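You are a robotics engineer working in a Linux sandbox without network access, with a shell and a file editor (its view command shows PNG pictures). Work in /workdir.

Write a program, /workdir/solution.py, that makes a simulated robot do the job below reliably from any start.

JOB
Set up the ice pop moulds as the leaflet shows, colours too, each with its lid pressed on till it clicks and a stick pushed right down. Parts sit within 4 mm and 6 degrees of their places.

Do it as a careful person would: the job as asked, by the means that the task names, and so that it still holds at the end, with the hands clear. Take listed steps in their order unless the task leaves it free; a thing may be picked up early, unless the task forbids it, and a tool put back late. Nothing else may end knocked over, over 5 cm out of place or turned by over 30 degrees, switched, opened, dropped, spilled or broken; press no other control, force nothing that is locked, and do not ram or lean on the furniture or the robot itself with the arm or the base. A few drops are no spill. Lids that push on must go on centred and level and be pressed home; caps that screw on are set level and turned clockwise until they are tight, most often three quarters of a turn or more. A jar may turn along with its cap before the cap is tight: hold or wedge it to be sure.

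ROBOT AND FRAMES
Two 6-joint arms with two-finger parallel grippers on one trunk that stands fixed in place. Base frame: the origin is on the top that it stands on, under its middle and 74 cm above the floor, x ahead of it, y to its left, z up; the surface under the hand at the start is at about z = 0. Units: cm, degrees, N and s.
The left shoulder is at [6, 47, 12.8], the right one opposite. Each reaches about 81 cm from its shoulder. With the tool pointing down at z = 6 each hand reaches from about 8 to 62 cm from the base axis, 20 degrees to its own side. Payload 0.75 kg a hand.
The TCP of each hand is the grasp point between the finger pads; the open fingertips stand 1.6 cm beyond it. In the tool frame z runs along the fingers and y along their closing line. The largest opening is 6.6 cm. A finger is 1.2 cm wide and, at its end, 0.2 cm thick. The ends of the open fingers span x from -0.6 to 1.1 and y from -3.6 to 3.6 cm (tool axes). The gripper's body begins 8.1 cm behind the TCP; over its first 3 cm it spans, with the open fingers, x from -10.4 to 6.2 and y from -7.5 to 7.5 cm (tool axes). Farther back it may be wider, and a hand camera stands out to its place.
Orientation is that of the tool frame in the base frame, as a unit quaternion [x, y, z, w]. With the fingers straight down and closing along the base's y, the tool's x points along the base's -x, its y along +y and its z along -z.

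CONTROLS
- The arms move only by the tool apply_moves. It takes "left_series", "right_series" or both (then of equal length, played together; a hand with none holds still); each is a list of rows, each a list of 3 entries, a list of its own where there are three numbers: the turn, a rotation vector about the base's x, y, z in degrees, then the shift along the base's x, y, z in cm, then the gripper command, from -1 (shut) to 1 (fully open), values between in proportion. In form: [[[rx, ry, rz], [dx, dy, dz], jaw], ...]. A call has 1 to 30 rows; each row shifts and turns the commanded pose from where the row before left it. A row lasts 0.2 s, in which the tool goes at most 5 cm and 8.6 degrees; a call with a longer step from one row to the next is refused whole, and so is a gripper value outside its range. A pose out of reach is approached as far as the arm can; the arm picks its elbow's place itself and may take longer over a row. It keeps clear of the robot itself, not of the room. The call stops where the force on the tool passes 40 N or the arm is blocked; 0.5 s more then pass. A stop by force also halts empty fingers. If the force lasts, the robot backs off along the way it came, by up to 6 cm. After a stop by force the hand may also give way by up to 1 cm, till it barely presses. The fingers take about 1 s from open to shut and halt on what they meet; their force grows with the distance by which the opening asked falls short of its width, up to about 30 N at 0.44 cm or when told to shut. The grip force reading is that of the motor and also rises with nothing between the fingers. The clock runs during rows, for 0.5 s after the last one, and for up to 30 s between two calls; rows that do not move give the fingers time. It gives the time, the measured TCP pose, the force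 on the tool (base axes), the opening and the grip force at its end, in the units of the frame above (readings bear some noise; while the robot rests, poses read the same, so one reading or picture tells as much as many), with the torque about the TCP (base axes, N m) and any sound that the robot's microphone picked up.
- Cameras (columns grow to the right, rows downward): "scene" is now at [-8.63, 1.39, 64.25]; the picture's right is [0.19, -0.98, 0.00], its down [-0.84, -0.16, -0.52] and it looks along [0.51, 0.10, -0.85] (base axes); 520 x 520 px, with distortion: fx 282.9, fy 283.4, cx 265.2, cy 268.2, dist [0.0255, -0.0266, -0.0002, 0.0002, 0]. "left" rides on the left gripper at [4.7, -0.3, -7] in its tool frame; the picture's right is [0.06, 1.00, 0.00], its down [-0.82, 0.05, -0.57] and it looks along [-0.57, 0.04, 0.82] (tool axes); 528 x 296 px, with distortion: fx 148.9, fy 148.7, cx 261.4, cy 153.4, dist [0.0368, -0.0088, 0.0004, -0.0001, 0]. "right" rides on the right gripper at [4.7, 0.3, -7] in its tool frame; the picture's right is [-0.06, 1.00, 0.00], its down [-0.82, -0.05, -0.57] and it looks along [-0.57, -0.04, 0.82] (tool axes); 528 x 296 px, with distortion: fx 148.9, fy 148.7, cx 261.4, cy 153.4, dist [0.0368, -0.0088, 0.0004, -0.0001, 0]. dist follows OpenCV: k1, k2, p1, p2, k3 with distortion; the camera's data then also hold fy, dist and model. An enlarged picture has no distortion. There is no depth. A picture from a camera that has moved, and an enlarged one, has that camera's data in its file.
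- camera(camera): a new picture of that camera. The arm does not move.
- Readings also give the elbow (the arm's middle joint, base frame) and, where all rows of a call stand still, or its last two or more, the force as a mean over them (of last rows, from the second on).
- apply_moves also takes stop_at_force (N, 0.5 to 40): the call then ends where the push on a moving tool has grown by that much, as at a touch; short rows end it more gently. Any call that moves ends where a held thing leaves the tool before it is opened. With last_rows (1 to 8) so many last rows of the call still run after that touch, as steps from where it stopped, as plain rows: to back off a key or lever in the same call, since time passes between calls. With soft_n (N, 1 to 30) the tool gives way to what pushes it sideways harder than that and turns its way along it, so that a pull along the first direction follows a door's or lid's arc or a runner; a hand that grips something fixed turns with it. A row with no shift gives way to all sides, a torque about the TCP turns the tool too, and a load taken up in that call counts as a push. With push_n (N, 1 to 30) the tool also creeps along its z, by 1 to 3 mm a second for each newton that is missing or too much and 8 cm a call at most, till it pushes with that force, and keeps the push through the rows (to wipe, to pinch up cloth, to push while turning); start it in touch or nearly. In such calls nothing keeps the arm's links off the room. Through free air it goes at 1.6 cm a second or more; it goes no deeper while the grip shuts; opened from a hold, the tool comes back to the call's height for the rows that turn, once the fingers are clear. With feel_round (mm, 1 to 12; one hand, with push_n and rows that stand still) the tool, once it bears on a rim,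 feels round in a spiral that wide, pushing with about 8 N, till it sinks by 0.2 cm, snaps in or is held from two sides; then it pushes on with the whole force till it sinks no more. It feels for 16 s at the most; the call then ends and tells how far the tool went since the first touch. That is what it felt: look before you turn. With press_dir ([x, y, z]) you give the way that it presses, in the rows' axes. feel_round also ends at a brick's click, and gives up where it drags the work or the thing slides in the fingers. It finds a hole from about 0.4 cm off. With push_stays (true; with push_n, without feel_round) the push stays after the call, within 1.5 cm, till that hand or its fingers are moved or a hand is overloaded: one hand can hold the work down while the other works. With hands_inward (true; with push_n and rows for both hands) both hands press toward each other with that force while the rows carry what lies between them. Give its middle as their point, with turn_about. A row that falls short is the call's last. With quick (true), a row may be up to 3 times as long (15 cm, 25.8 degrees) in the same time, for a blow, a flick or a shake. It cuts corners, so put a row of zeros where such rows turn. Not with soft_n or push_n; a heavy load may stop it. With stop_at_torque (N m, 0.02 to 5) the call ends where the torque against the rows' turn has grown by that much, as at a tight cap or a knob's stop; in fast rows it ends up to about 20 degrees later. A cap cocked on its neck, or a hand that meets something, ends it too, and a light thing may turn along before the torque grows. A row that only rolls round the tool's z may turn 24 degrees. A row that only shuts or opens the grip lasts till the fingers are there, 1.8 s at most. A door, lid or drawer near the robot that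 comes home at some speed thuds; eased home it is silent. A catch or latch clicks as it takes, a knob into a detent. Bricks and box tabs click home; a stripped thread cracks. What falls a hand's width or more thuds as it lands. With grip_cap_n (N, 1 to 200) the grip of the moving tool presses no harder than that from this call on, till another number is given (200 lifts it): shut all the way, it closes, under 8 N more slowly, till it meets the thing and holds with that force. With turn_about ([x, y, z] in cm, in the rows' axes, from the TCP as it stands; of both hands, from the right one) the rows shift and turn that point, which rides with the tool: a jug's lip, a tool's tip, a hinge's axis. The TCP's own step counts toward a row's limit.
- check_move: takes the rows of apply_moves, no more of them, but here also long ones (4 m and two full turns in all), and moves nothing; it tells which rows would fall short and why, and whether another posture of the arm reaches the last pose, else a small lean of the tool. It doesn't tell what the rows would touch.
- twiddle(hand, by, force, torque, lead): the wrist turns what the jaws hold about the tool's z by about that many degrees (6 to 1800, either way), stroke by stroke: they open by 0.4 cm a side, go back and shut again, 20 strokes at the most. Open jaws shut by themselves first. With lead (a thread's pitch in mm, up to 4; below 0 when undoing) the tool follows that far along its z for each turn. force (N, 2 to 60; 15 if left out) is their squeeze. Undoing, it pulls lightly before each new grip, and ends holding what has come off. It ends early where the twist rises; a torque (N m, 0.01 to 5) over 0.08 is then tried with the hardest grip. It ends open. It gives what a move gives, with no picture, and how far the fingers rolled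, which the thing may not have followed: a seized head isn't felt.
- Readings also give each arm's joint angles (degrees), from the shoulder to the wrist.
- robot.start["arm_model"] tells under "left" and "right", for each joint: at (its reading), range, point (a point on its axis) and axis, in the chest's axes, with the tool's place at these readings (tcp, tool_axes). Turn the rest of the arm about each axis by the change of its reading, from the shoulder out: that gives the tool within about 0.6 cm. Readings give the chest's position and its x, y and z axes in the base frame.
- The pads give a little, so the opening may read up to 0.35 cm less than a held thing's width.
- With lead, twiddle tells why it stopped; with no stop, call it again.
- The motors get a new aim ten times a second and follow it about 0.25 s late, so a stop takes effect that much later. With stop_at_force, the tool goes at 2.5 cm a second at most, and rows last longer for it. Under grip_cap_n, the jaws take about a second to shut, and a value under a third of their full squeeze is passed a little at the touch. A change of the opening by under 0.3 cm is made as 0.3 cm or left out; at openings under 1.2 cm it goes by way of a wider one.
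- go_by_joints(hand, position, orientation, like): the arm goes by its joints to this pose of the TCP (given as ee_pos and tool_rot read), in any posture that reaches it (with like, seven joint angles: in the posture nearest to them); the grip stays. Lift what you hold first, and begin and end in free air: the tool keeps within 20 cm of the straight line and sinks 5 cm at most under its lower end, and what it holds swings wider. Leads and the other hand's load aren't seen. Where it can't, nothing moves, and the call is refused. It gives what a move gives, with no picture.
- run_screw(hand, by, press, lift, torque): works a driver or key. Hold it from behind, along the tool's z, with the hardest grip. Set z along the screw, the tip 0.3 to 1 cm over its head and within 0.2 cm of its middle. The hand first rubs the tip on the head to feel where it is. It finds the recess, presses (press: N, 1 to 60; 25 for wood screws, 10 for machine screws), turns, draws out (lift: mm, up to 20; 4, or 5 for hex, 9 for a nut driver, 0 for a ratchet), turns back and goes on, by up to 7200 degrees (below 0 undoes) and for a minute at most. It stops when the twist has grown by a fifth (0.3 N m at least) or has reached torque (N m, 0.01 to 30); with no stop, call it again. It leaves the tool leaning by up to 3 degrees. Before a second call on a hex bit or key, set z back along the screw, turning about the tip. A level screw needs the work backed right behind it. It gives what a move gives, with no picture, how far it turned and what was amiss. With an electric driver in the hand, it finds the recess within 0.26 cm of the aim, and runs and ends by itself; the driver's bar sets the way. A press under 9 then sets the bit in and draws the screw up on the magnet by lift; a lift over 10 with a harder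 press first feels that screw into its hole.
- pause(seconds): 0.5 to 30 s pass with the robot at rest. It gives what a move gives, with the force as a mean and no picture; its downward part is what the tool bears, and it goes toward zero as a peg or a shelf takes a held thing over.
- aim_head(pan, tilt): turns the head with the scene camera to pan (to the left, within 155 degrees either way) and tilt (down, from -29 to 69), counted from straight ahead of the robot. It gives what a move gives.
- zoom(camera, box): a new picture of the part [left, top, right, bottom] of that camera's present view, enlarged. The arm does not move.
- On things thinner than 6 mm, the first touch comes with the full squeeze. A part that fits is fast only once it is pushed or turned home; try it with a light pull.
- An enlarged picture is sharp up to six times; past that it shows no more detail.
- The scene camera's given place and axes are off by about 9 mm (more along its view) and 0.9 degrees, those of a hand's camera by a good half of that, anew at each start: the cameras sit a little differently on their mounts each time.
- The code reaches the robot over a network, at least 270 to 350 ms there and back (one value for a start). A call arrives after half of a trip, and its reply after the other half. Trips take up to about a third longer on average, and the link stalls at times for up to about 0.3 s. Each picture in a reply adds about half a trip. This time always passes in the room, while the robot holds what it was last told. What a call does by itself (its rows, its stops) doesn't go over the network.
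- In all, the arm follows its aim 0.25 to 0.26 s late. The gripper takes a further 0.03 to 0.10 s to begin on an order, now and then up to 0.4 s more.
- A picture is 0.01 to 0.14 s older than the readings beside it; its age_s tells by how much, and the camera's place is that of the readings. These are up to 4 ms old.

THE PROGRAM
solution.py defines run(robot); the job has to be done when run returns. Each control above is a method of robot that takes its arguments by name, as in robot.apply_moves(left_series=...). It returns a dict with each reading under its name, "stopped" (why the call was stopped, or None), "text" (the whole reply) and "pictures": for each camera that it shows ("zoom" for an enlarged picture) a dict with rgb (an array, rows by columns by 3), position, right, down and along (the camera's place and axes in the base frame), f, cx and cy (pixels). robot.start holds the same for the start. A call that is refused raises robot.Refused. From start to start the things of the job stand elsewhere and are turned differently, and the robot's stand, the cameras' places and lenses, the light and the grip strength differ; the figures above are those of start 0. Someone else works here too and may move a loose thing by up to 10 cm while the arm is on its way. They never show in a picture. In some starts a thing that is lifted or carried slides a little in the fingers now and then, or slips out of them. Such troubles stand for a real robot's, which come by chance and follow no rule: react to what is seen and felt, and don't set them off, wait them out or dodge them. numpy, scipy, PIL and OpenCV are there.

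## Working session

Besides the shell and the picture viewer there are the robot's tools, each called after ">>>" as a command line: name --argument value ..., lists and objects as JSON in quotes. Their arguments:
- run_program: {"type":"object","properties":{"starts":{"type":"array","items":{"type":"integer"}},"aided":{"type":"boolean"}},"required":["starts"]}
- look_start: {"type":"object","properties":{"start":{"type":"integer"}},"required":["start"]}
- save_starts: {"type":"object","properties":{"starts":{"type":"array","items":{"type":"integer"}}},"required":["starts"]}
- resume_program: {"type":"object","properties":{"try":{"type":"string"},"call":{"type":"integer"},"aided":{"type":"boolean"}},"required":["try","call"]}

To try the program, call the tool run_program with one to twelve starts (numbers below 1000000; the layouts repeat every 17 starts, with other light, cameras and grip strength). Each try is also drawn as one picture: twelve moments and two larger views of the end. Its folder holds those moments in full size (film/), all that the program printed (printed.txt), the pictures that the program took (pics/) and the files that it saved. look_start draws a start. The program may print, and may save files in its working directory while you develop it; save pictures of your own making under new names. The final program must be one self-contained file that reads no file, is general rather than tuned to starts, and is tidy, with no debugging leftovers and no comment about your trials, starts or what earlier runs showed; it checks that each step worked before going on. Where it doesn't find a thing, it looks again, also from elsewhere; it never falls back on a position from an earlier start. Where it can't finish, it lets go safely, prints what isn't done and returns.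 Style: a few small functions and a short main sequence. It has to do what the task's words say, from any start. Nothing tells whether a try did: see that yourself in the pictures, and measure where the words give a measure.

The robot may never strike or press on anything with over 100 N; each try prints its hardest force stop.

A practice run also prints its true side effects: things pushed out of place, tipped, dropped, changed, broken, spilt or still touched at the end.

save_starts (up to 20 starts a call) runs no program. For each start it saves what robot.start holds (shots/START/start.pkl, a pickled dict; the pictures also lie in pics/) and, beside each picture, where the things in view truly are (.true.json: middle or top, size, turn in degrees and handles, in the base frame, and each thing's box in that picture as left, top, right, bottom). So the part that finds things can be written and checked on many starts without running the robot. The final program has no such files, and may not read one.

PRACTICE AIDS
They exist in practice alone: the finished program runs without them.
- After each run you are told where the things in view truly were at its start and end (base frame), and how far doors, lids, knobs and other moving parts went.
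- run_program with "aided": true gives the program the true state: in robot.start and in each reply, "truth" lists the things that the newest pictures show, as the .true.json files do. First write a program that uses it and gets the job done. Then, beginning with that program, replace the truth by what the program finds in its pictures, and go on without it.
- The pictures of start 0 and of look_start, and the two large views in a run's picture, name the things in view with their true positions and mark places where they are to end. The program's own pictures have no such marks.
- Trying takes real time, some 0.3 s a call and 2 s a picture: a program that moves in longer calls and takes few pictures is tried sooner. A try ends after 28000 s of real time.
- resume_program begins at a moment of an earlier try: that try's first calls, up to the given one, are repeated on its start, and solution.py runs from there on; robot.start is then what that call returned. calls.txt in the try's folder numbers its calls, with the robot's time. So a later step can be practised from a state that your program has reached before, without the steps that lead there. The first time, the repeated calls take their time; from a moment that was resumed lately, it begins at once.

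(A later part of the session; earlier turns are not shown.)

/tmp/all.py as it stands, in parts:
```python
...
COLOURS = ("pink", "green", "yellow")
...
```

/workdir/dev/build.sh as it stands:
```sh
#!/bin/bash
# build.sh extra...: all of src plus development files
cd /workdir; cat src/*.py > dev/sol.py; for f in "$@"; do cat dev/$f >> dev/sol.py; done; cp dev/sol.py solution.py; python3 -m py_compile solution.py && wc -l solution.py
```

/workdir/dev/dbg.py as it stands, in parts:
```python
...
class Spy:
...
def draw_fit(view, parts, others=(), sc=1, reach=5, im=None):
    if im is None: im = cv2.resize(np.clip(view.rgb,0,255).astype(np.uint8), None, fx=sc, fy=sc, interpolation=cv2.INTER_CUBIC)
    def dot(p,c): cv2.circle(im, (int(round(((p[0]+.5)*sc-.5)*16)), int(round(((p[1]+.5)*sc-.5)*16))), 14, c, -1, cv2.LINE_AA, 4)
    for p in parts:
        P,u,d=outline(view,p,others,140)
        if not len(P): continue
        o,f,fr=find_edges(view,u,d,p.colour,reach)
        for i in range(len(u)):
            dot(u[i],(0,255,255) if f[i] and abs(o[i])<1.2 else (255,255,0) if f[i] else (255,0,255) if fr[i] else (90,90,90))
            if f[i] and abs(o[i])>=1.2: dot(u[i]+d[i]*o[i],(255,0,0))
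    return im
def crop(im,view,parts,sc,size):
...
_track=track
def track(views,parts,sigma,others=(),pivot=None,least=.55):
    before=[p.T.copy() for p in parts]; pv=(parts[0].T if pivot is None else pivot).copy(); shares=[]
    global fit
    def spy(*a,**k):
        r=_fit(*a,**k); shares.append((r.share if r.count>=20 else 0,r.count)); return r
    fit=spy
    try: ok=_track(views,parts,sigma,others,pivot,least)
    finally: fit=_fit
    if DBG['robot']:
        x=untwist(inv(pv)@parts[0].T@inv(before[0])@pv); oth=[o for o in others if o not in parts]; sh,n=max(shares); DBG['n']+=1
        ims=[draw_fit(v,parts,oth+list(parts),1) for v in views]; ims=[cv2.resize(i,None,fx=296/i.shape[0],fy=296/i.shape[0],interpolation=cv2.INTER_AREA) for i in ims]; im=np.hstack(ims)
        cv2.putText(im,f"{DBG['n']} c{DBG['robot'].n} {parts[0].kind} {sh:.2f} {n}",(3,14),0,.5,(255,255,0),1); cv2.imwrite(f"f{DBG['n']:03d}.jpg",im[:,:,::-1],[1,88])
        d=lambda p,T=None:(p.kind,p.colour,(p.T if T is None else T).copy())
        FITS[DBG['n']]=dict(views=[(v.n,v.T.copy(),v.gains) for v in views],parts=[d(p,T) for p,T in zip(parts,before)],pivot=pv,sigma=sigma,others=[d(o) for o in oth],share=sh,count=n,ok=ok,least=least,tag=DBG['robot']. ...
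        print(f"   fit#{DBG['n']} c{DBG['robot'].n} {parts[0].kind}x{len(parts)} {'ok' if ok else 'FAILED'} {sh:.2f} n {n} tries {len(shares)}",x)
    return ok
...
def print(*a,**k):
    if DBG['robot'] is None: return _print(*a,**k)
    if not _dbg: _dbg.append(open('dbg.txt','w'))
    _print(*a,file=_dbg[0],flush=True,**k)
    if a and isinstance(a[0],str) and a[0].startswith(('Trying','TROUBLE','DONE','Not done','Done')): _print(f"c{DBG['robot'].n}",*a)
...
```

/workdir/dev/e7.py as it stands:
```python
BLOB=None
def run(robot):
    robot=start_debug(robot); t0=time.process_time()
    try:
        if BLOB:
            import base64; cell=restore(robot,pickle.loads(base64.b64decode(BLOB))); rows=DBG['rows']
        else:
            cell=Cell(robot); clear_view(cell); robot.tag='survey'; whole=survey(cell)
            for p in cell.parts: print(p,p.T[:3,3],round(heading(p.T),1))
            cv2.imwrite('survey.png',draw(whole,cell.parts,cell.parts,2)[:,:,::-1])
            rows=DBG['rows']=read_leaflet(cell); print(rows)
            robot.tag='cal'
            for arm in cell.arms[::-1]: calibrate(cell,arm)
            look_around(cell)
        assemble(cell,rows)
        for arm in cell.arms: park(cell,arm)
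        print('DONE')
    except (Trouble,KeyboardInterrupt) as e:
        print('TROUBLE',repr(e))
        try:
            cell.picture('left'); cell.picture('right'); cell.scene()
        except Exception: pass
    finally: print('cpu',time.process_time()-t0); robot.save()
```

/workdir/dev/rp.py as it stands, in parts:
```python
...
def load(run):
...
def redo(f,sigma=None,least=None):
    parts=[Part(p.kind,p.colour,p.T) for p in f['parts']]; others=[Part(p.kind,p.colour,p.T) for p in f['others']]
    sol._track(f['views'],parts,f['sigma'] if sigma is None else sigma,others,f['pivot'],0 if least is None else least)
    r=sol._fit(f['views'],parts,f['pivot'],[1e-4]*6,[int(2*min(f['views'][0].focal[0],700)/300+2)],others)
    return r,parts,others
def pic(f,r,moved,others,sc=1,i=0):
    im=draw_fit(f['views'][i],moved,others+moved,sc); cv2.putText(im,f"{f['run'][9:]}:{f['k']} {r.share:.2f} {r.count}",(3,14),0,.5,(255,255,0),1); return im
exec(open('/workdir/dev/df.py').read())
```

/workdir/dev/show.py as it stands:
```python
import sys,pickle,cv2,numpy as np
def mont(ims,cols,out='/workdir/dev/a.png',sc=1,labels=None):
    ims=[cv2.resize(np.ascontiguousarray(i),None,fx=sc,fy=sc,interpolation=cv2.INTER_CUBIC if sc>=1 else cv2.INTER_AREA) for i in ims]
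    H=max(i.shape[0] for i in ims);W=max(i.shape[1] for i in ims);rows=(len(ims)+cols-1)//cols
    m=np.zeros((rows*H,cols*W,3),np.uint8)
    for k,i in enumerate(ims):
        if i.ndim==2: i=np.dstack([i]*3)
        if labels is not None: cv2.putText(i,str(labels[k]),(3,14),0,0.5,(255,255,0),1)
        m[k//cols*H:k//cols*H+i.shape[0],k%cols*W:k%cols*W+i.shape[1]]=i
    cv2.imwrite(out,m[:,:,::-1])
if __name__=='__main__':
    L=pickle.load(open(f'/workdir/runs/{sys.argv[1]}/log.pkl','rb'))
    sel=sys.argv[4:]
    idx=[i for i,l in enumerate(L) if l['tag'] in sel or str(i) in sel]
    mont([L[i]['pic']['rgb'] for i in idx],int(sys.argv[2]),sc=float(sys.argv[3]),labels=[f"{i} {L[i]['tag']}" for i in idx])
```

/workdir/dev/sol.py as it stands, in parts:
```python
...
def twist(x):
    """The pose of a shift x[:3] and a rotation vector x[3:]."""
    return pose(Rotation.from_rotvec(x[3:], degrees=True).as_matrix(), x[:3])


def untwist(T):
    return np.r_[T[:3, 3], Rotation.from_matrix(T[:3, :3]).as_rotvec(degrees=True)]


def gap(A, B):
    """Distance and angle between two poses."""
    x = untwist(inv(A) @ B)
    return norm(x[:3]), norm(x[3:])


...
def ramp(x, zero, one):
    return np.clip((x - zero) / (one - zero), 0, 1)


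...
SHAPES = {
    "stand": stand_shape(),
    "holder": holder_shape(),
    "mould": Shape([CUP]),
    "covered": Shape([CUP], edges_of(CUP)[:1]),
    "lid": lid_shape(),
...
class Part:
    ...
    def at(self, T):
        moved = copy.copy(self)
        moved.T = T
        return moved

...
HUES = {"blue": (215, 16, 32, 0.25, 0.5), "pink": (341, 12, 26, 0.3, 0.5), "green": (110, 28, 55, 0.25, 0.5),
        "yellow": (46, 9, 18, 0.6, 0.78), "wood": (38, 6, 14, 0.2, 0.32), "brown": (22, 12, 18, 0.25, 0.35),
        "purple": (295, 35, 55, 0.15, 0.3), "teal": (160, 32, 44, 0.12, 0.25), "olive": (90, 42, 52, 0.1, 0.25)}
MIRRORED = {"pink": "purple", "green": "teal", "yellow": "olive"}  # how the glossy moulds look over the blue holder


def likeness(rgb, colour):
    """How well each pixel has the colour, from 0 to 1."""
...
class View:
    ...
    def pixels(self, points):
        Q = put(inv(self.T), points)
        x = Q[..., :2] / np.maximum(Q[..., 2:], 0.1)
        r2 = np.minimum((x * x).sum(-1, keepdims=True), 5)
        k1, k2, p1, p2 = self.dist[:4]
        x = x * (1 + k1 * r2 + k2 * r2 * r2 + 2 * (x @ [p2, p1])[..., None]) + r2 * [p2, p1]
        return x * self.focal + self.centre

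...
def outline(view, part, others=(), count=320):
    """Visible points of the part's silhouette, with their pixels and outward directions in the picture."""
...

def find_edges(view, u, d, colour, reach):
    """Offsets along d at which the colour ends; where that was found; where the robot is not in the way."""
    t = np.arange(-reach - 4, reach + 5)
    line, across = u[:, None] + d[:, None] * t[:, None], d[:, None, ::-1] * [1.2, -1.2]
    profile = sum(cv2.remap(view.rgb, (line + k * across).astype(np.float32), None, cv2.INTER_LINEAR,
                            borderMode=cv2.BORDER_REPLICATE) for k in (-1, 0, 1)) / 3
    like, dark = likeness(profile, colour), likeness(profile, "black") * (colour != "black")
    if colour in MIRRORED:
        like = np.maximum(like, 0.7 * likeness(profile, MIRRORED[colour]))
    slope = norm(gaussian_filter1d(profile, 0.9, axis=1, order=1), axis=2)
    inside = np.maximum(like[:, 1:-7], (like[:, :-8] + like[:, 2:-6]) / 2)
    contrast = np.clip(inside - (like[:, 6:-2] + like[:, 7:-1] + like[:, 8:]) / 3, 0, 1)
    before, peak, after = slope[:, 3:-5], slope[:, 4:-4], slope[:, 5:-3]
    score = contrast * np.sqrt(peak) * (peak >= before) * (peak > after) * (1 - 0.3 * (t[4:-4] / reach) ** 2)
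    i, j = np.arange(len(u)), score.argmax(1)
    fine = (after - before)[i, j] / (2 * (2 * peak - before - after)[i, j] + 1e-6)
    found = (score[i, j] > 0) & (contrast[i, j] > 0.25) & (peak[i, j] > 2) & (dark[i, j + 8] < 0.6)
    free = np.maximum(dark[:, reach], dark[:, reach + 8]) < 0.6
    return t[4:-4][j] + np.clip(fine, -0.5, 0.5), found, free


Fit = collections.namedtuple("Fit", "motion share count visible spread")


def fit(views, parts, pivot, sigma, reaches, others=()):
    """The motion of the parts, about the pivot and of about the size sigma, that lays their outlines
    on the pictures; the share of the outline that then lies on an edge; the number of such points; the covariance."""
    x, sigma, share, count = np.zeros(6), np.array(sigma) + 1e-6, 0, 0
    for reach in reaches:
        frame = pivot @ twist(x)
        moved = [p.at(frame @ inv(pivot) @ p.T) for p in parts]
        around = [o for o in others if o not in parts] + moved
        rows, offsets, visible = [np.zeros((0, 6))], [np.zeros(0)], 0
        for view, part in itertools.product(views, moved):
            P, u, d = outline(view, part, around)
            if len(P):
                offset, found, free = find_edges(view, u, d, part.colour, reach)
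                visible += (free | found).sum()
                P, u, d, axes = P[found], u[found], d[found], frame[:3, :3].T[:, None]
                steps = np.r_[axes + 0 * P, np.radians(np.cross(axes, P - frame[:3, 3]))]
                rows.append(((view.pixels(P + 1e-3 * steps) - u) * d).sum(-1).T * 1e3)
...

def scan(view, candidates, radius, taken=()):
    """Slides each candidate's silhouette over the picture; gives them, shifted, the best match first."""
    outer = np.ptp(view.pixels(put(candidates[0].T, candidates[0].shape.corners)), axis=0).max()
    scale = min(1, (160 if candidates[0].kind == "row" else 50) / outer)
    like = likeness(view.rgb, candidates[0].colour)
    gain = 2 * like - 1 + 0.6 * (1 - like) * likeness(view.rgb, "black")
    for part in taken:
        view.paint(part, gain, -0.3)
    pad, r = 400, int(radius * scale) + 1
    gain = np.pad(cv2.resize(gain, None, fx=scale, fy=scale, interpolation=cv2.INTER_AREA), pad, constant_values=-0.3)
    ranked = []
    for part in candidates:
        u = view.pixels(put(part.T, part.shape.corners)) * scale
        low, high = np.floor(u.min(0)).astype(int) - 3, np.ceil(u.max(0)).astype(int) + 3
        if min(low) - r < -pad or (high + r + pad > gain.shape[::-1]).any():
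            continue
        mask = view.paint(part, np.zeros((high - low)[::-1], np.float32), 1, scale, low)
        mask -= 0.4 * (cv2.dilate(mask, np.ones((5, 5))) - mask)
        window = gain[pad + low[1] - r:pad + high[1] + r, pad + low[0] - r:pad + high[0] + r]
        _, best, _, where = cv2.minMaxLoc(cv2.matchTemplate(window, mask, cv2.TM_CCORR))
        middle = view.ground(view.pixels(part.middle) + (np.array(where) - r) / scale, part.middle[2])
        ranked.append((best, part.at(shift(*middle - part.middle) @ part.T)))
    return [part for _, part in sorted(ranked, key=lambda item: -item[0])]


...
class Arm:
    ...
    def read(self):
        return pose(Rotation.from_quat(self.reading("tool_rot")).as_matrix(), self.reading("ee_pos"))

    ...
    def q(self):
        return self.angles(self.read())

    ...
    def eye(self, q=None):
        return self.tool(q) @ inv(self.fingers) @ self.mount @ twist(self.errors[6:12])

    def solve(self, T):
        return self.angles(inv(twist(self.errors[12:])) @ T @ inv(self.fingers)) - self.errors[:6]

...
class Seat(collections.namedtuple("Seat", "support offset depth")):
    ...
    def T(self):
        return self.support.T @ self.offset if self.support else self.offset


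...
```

View /workdir/dev/a.png

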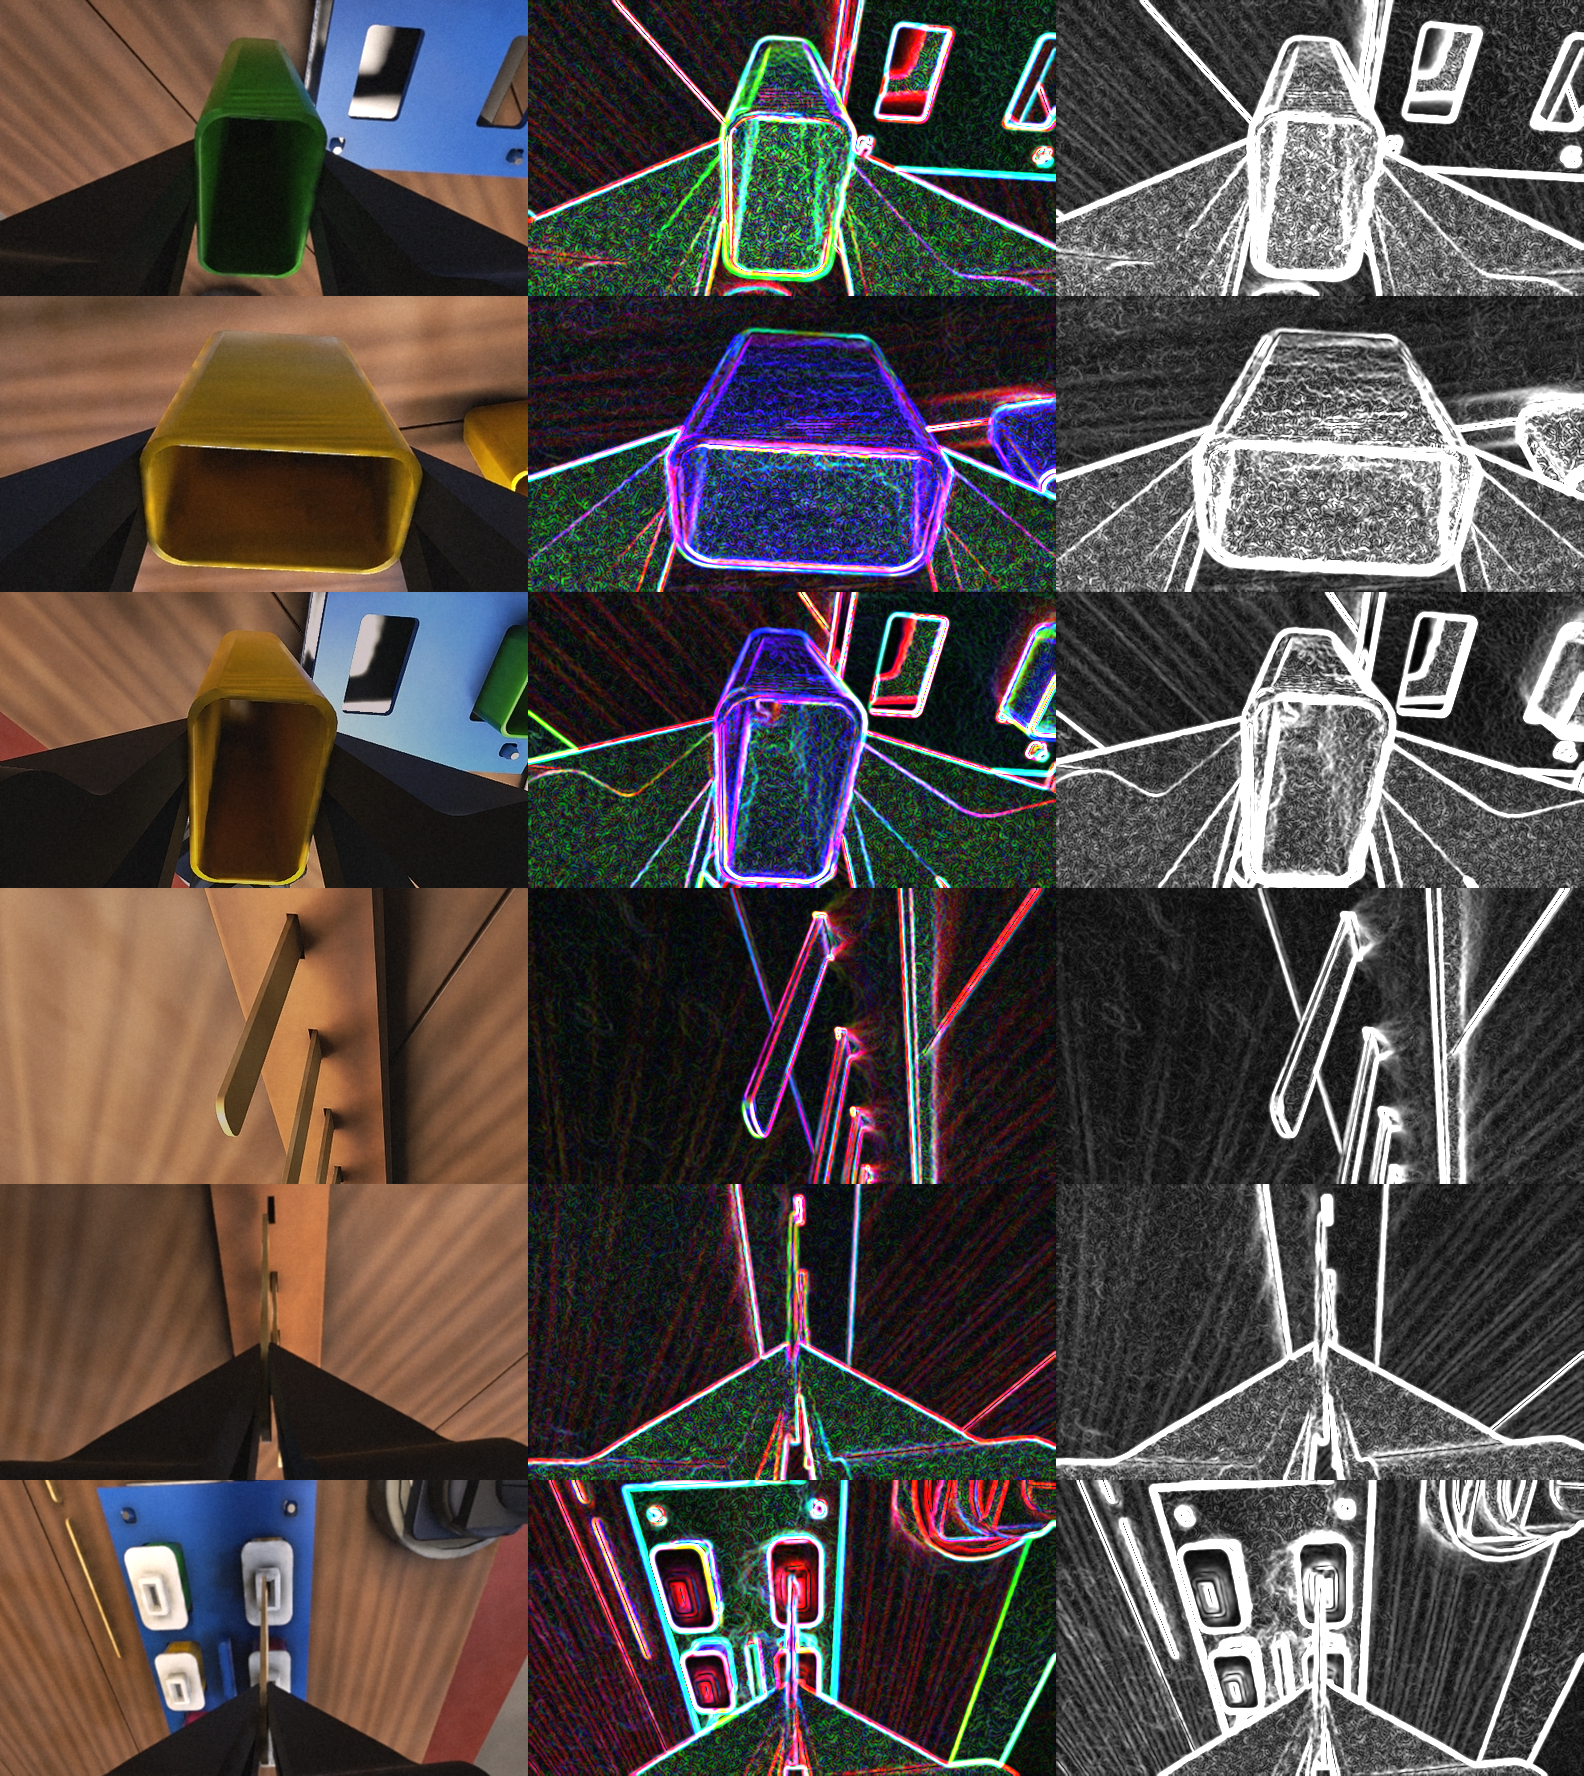

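```bash
cd /workdir; cp -r src bak/src_021; cp dev/sol.py dev/sol021.py; python3 - <<'EOF'
s=open('src/c_vision.py').read()
a=s.index('def find_edges'); b=s.index('def scan')
s=s[:a]+'''def find_edges(view, u, d, colour, reach):
    """The offsets along d of the likeliest edges, their weights, and where the robot is not in the way."""
    t = np.arange(-reach - 4, reach + 5)
    line, across = u[:, None] + d[:, None] * t[:, None], d[:, None, ::-1] * [1, -1]
    profile = sum(cv2.remap(view.rgb, (line + k * across).astype(np.float32), None, cv2.INTER_LINEAR,
                            borderMode=cv2.BORDER_REPLICATE) for k in (-2, -1, 0, 1, 2)) / 5
    like, dark = likeness(profile, colour), likeness(profile, "black") * (colour != "black") > 0.6
    inside = np.maximum(like[:, 1:-7], (like[:, :-8] + like[:, 2:-6]) / 2)
    contrast = inside - (like[:, 6:-2] + like[:, 7:-1] + like[:, 8:]) / 3
    slope = norm(gaussian_filter1d(profile @ OPPONENTS, 0.9, axis=1, order=1), axis=2)
    before, peak, after = slope[:, 3:-5], slope[:, 4:-4], slope[:, 5:-3]
    sharpness = peak / (gaussian_filter1d(profile.mean(2), 2, axis=1)[:, 4:-4] + 25)
    weight = ramp(sharpness, 0.015, 0.05) * (0.5 + 0.5 * ramp(contrast, 0, 0.6))
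    weight *= (peak >= before) * (peak > after) * ~dark[:, 8:]
    offset = t[4:-4] + np.clip((after - before) / (2 * (2 * peak - before - after) + 1e-6), -0.5, 0.5)
    best = np.argsort(-weight * (1 + sharpness), axis=1)[:, :5]
    free = ~(dark[:, reach] | dark[:, reach + 8])
    return np.take_along_axis(offset, best, 1), np.take_along_axis(weight, best, 1), free


def edge_data(views, parts, others, frame, reach):
    """The edges near all outline points, and how these points move in the pictures with the frame."""
    data = [(np.zeros((0, 6)), np.zeros((0, 5)), np.zeros((0, 5)), np.zeros(0, bool))]
    for view, part in itertools.product(views, parts):
        P, u, d = outline(view, part, others + parts)
        if len(P):
            axes = frame[:3, :3].T[:, None]
            steps = np.r_[axes + 0 * P, np.radians(np.cross(axes, P - frame[:3, 3]))]
            J = ((view.pixels(P + 1e-3 * steps) - u) * d).sum(-1).T * 1e3
            data.append((J, *find_edges(view, u, d, part.colour, reach)))
    return [np.concatenate(column) for column in zip(*data)]


Fit = collections.namedtuple("Fit", "motion share count visible spread")


def fit(views, parts, pivot, sigma, reaches, others=()):
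    """The motion of the parts, about the pivot and of about the size sigma, that lays their outlines on the pictures;
    the share and the number of the visible outline points that then lie on an edge; the motion's covariance."""
    x, sigma, others = np.zeros(6), np.array(sigma) + 1e-6, [o for o in others if o not in parts]
    starts = np.r_[np.zeros((1, 6)), np.random.default_rng(0).normal(size=(23, 6)) * sigma]
    for reach in reaches:
        frame = pivot @ twist(x)
        J, offsets, weights, free = edge_data(views, [p.at(frame @ inv(pivot) @ p.T) for p in parts], others, frame, reach)
        steps = starts * min(1, 0.4 * reach / max(np.sqrt(((starts @ J.T) ** 2).sum() / (24 * len(J) + 1)), 1))
        for scale in np.geomspace(0.3 * reach + 0.5, 0.06 * reach + 0.8, 7):
            pull = weights ** 2 * np.exp(-0.5 * ((offsets - (steps @ J.T)[..., None]) / scale) ** 2)
            pull /= (pull.sum(-1, keepdims=True) + 0.1) * (2 + 0.2 * reach) ** 2
            H = (J.T * pull.sum(-1)[:, None]) @ J + np.diag(sigma ** -2)
            steps = np.linalg.solve(H, ((pull * offsets).sum(-1) @ J - x / sigma ** 2)[..., None])[..., 0]
        support = (weights * np.exp(-0.5 * ((offsets - (steps @ J.T)[..., None]) / (1.5 * scale)) ** 4)).max(-1, initial=0)
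        best = np.argmax(support.sum(1) - 0.004 * len(J) * (((x + steps) / sigma) ** 2).sum(1))
        x, support = untwist(twist(x) @ twist(steps[best])), support[best]
    visible = (free | (support > 0.3)).sum()
    return Fit(pivot @ twist(x) @ inv(pivot), support.sum() / max(visible, 1), support.sum(), visible, inv(H[best]))


def track(views, parts, sigma, others=(), pivot=None, least=0.55):
    """Moves the parts, which may be off by about sigma, to where the pictures show them; tells whether they do."""
    pivot = parts[0].T if pivot is None else pivot
    reaches = [int(r * min(views[0].focal[0], 700) / 300 + 2) for r in (20, 9, 4, 2)]
    best, rng = Fit(np.eye(4), 0, 0, 0, None), np.random.default_rng(0)
    for spread in [0] + [1.5] * 4 + [2.5] * 6:
        nudge = pivot @ twist(rng.normal(size=6) * sigma * spread) @ inv(pivot)
        moved = [p.at(nudge @ p.T) for p in parts]
        found = fit(views, moved, nudge @ pivot, sigma, reaches, [o for o in others if o not in parts])
        if found.count >= max(20, 1.1 * best.count) and found.share > best.share + 0.1:
            best = found._replace(motion=found.motion @ nudge)
        if best.share > 0.7:
            break
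    for part in parts if best.share >= least else ():
        part.T = best.motion @ part.T
    return best.share >= least


'''+s[b:]
s=s.replace('''"brown": (22, 12, 18, 0.25, 0.35),
        "purple": (295, 35, 55, 0.15, 0.3), "teal": (160, 32, 44, 0.12, 0.25), "olive": (90, 42, 52, 0.1, 0.25)}
MIRRORED = {"pink": "purple", "green": "teal", "yellow": "olive"}  # how the glossy moulds look over the blue holder
''','''"brown": (22, 12, 18, 0.25, 0.35)}
OPPONENTS = np.float32([[0.33, 2, 0.8], [0.33, -2, 0.8], [0.33, 0, -1.6]])  # brightness, red - green, yellow - blue
''')
open('src/c_vision.py','w').write(s)
s=open('dev/dbg.py').read()
s=s.replace("""        o,f,fr=find_edges(view,u,d,p.colour,reach)
        for i in range(len(u)):
            dot(u[i],(0,255,255) if f[i] and abs(o[i])<1.2 else (255,255,0) if f[i] else (255,0,255) if fr[i] else (90,90,90))
            if f[i] and abs(o[i])>=1.2: dot(u[i]+d[i]*o[i],(255,0,0))
""","""        o,w,fr=find_edges(view,u,d,p.colour,reach); w=(w*(abs(o)<1.6)).max(1)
        for i in range(len(u)): dot(u[i],(0,255,255) if w[i]>.7 else (255,255,255) if w[i]>.3 else (255,0,255) if fr[i] else (90,90,90))
""")
open('dev/dbg.py','w').write(s)
EOF
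dev/build.sh dbg.py e7.py; nproc; cat > dev/g2.py <<'EOF'
import os; os.environ['OMP_NUM_THREADS']='1'; os.environ['OPENBLAS_NUM_THREADS']='1'
from rp import *
import glob, multiprocessing as mp, sol021 as old
def old_track(f):
    parts=[old.Part(p.kind,p.colour,p.T) for p in f['parts']]; others=[old.Part(p.kind,p.colour,p.T) for p in f['others']]
    old._track(f['views'],parts,f['sigma'],others,f['pivot'],0); return parts
def delta(f,parts): return untwist(inv(f['pivot'])@parts[0].T@inv(f['parts'][0].T)@f['pivot'])
def cover(ps):
    for p in ps:
        if p.kind=='mould' and any(q.kind=='lid' and norm(q.T[:3,3]-p.T[:3,3]-[0,0,6.6])<1 for q in ps): p.shape=SHAPES['covered']
def work(run):
    cache=f'/tmp/old_{run}.pkl'; F=load(run); O=pickle.load(open(cache,'rb')) if os.path.exists(cache) else {}; out=[]
    for k,f in F.items():
        if k not in O: O[k]=delta(f,old_track(f))
        t=time.process_time(); r,parts,others=redo(f)
        out.append(dict(run=run,k=k,kind=f['parts'][0].kind if len(f['parts'])==1 else 'asm',colour=f['parts'][0].colour,held=gap(f['pivot'],f['parts'][0].T)[1]>90,sigma=f['sigma'],oldshare=f['share'],old=O[k],new=delta(f,parts),share=r.share,count=r.count,t=time.process_time()-t,nv=len(f['views']),cam=f['views'][0].cam))
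    pickle.dump(O,open(cache,'wb')); return out
if __name__=='__main__':
    runs=[os.path.basename(r) for p in sys.argv[1:] for r in sorted(glob.glob(f'/workdir/runs/{p}*'))]
    R=[r for o in mp.Pool().map(work,runs,1) for r in o]; pickle.dump(R,open('/tmp/g2.pkl','wb'))
    for key in sorted({(r['kind'],r['held']) for r in R}):
        S=[r for r in R if (r['kind'],r['held'])==key]; G=[r for r in S if r['oldshare']>.85]
        print(key,len(S),'share pct',np.percentile([r['share'] for r in S],[0,2,10,50]),'old',np.percentile([r['oldshare'] for r in S],[0,2,10,50]),'t',np.mean([r['t'] for r in S]).round(2))
        if G: print('     diff rms',np.sqrt(np.mean([(r['new']-r['old'])**2 for r in G],0)),'max',np.max([abs(r['new']-r['old']) for r in G],0))
EOF
cd dev; time python3 g2.py 021 017
```

```text
1389 solution.py
2
('asm', np.False_) 222 share pct [0.51 0.61 0.73 0.88] old [0.51 0.61 0.72 0.87] t 0.22
     diff rms [0.02 0.01 0.02 0.08 0.05 0.08] max [0.07 0.03 0.06 0.22 0.22 0.37]
('asm', np.True_) 197 share pct [0.56 0.67 0.75 0.91] old [0.57 0.63 0.74 0.89] t 0.19
     diff rms [0.02 0.01 0.02 0.09 0.06 0.11] max [0.07 0.05 0.06 0.34 0.23 0.44]
('fingers', np.False_) 36 share pct [0.78 0.81 0.85 0.95] old [0.73 0.75 0.76 0.81] t 0.01
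     diff rms [0.02 0.   0.05 0.   0.   0.01] max [0.02 0.   0.05 0.   0.   0.01]
('holder', np.False_) 56 share pct [0.32 0.83 0.87 0.99] old [0.24 0.48 0.68 0.98] t 0.06
     diff rms [0.01 0.01 0.01 0.1  0.05 0.03] max [0.04 0.03 0.02 0.38 0.1  0.12]
('holder', np.True_) 81 share pct [0.9  0.92 0.96 0.98] old [0.75 0.79 0.87 0.91] t 0.04
     diff rms [0.01 0.02 0.01 0.13 0.06 0.04] max [0.02 0.04 0.02 0.29 0.18 0.11]
('lid', np.False_) 241 share pct [0.   0.61 0.98 1.  ] old [0.   0.63 0.98 1.  ] t 0.04
     diff rms [0.05 0.01 0.07 0.03 0.09 0.37] max [0.59 0.15 0.78 0.22 0.73 4.77]
('lid', np.True_) 109 share pct [0.83 0.84 0.86 0.98] old [0.72 0.75 0.78 0.98] t 0.04
     diff rms [0.02 0.   0.04 0.12 1.31 0.11] max [0.1  0.01 0.16 0.53 6.4  0.48]
('mould', np.False_) 201 share pct [0.7  0.82 0.94 0.98] old [0.77 0.81 0.88 0.98] t 0.04
     diff rms [0.03 0.03 0.03 0.25 0.22 0.1 ] max [0.17 0.19 0.09 1.59 1.49 0.62]
('mould', np.True_) 200 share pct [0.56 0.58 0.65 0.84] old [0.36 0.38 0.6  0.87] t 0.11
     diff rms [0.08 0.03 0.11 0.61 1.89 0.35] max [0.39 0.12 0.47 2.76 6.67 2.  ]
('stand', np.False_) 12 share pct [0.83 0.84 0.88 0.96] old [0.64 0.66 0.72 0.87] t 0.04
     diff rms [0.03 0.01 0.04 0.01 0.04 0.06] max [0.05 0.03 0.05 0.01 0.06 0.12]
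('stick', np.False_) 93 share pct [0.69 0.72 0.84 0.97] old [0.44 0.5  0.79 0.94] t 0.03
     diff rms [0.07 0.06 0.01 0.33 0.36 0.96] max [0.27 0.2  0.04 1.63 1.69 2.86]
('stick', np.True_) 103 share pct [0.46 0.49 0.72 0.87] old [0.34 0.36 0.66 0.84] t 0.09
     diff rms [0.05 0.05 0.06 0.37 1.09 0.28] max [0.15 0.18 0.18 1.51 4.89 0.88]
real	2m57.765s
user	5m49.308s
sys	0m2.105s
```

```bash
cd /workdir/dev; cat > g3.py <<'EOF'
from rp import *
R=pickle.load(open('/tmp/g2.pkl','rb')); kind,held,key=sys.argv[1],int(sys.argv[2]),sys.argv[3]; n=int(sys.argv[4]) if len(sys.argv)>4 else 9
S=sorted([r for r in R if r['kind']==kind and r['held']==held],key=lambda r:eval(key))[:n]; ims=[]; C={}
for r in S:
    if r['run'] not in C: C[r['run']]=load(r['run'])
    f=C[r['run']][r['k']]; res,parts,others=redo(f); ims.append(np.hstack([cv2.resize(i,None,fx=296/i.shape[0],fy=296/i.shape[0]) for i in [pic(f,res,parts,others,1,j) for j in range(len(f['views']))]])); print(r['run'],r['k'],round(r['oldshare'],2),r['old'],round(res.share,2),untwist(inv(f['pivot'])@parts[0].T@inv(f['parts'][0].T)@f['pivot']))
mont(ims,3 if max(i.shape[1] for i in ims)<600 else 2,sc=1)
EOF
python3 g3.py mould 1 "-abs(r['new'][4]-r['old'][4])*(r['oldshare']>.8)" 9
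```

```text
017_start107 16 0.89 [-0.   -0.    0.   -0.07  0.01  0.11] 0.72 [ 0.07  0.    0.12  0.2  -6.66  0.01]
017_start107 14 0.88 [-0.   -0.01  0.08  0.06 -0.01  0.08] 0.72 [ 0.06 -0.01  0.18  0.11 -6.43  0.13]
017_start111 38 0.9 [ 0.   -0.   -0.   -0.02  0.06  0.02] 0.78 [ 0.04 -0.01  0.17  0.38 -5.8  -0.09]
017_start108 20 0.89 [-0.    0.   -0.    0.13  0.16 -0.06] 0.78 [ 0.02  0.02  0.11 -0.24 -4.45  0.12]
017_start108 18 0.93 [-0.02 -0.    0.01  0.52  1.39 -0.17] 0.76 [ 0.    0.01  0.1   0.32 -2.93 -0.02]
017_start108 16 0.86 [-0.    0.   -0.    0.02  0.07 -0.03] 0.78 [ 0.01  0.01  0.11 -0.35 -3.97  0.26]
017_start102 67 0.91 [-0.    0.    0.    0.12 -0.    0.  ] 0.82 [ 0.    0.01  0.13 -0.82 -4.    0.15]
017_start103 36 0.87 [ 0.   -0.   -0.    0.1   0.09  0.07] 0.84 [-0.   -0.01  0.1  -2.67 -3.67  0.45]
017_start108 38 0.86 [ 0.    0.   -0.    0.12 -0.03 -0.03] 0.82 [ 0.02  0.01  0.11 -0.97 -3.73  0.11]
```

View /workdir/dev/a.png

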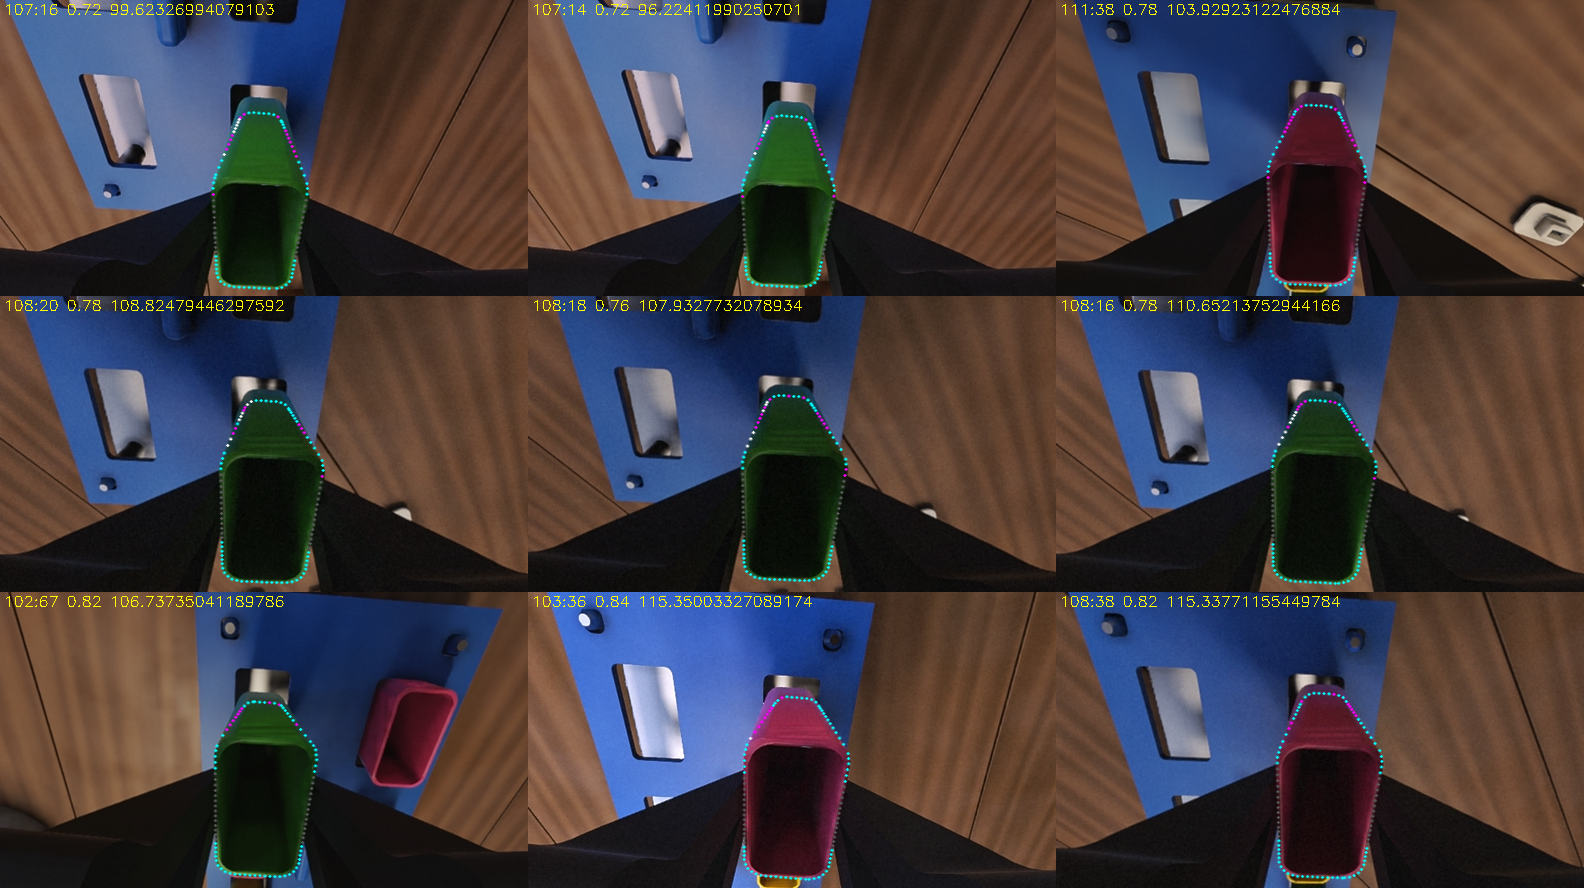

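```bash
cd /workdir; python3 - <<'EOF'
s=open('src/c_vision.py').read()
s=s.replace('''    like, dark = likeness(profile, colour), likeness(profile, "black") * (colour != "black") > 0.6
    inside = np.maximum(like[:, 1:-7], (like[:, :-8] + like[:, 2:-6]) / 2)
    contrast = inside - (like[:, 6:-2] + like[:, 7:-1] + like[:, 8:]) / 3
''','''    like, dark = likeness(profile, colour), likeness(profile, "black") * (colour != "black") > 0.6
    if colour in COLOURS:  # the moulds are glossy and take on the tints of what is round them
        like = np.maximum(like, 0.8 * (1 - np.maximum.reduce([likeness(profile, c) for c in ("brown", "blue", "white")])))
    inside = np.maximum(like[:, 1:-7], (like[:, :-8] + like[:, 2:-6]) / 2)
    contrast = inside - (like[:, 6:-2] + like[:, 7:-1] + like[:, 8:]) / 3
''')
s=s.replace("0.06 * reach + 0.8, 7)","0.02 * reach + 0.9, 7)").replace("for r in (20, 9, 4, 2)]","for r in (20, 12, 6, 2)]")
open('src/c_vision.py','w').write(s)
s=open('dev/g2.py').read()
s=s.replace("        if k not in O","        if os.environ.get('K') and (f['parts'][0].kind if len(f['parts'])==1 else 'asm') not in os.environ['K']: continue\n        if k not in O")
open('dev/g2.py','w').write(s)
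s=open('dev/rp.py').read().replace("{r.count}","{r.count:.0f}"); open('dev/rp.py','w').write(s)
s=open('dev/dbg.py').read().replace("{sh:.2f} {n}","{sh:.2f} {n:.0f}").replace("n {n} tries","n {n:.0f} tries"); open('dev/dbg.py','w').write(s)
EOF
dev/build.sh dbg.py e7.py; cd dev;  K=mould python3 g2.py 021 017; python3 g3.py mould 1 "-abs(r['new'][4]-r['old'][4])" 12
```

```text
1391 solution.py
('mould', np.False_) 201 share pct [0.88 0.93 0.96 1.  ] old [0.77 0.81 0.88 0.98] t 0.04
     diff rms [0.02 0.01 0.03 0.13 0.15 0.08] max [0.12 0.1  0.09 0.84 1.01 0.21]
('mould', np.True_) 200 share pct [0.46 0.58 0.69 0.93] old [0.36 0.38 0.6  0.87] t 0.09
     diff rms [0.05 0.02 0.06 0.32 0.65 0.16] max [0.36 0.1  0.33 1.12 2.47 0.58]
017_start110 53 0.37 [ 0.04 -0.   -0.    0.03  0.11 -0.05] 0.58 [-0.07 -0.07 -0.23  0.75  8.48 -2.17]
017_start107 31 0.66 [ 0.02  0.01  0.04  0.01 -1.14  0.03] 0.78 [-0.03  0.   -0.1   0.16  5.09  0.18]
017_start111 16 0.73 [ 0.01 -0.    0.    0.05 -0.17  0.03] 0.78 [-0.03  0.01 -0.13  1.37  4.59  0.05]
017_start111 27 0.58 [ 0.    0.   -0.01  0.03  0.06 -0.1 ] 0.72 [ 0.03  0.01  0.11  1.51 -4.36 -0.1 ]
017_start110 27 0.67 [-0.02 -0.01 -0.13 -0.08  0.49  0.11] 0.84 [-0.06 -0.02 -0.24 -1.09  4.84 -0.05]
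017_start112 23 0.66 [-0.01 -0.    0.01  0.04 -0.22 -0.12] 0.69 [-0.12  0.05  0.24  0.83 -4.43  1.28]
021_start112 39 0.38 [ 0.04  0.09  0.05  1.59 -3.27  0.33] 0.57 [-0.12  0.02  0.12  3.77  0.92 -1.23]
021_start108 37 0.75 [-0.03 -0.    0.02  0.08  0.55 -0.12] 0.91 [-0.07 -0.01 -0.11  0.23  4.73 -0.3 ]
021_start103 40 0.37 [-0.    0.01  0.09  0.    0.15 -0.  ] 0.55 [-0.56  0.03  0.51 -0.48  4.12 -0.02]
017_start110 29 0.68 [-0.   -0.   -0.01 -0.07  0.54 -0.  ] 0.83 [-0.04 -0.   -0.11 -0.98  4.49 -0.1 ]
017_start108 27 0.61 [-0.02  0.    0.04  0.07  0.52 -0.05] 0.66 [-0.42  0.12  0.49 -1.04 -3.12  0.25]
021_start108 43 0.71 [-0.01  0.04  0.01  0.2  -3.25 -0.17] 1.0 [-0.01  0.05 -0.11  1.87  0.38 -0.16]
```

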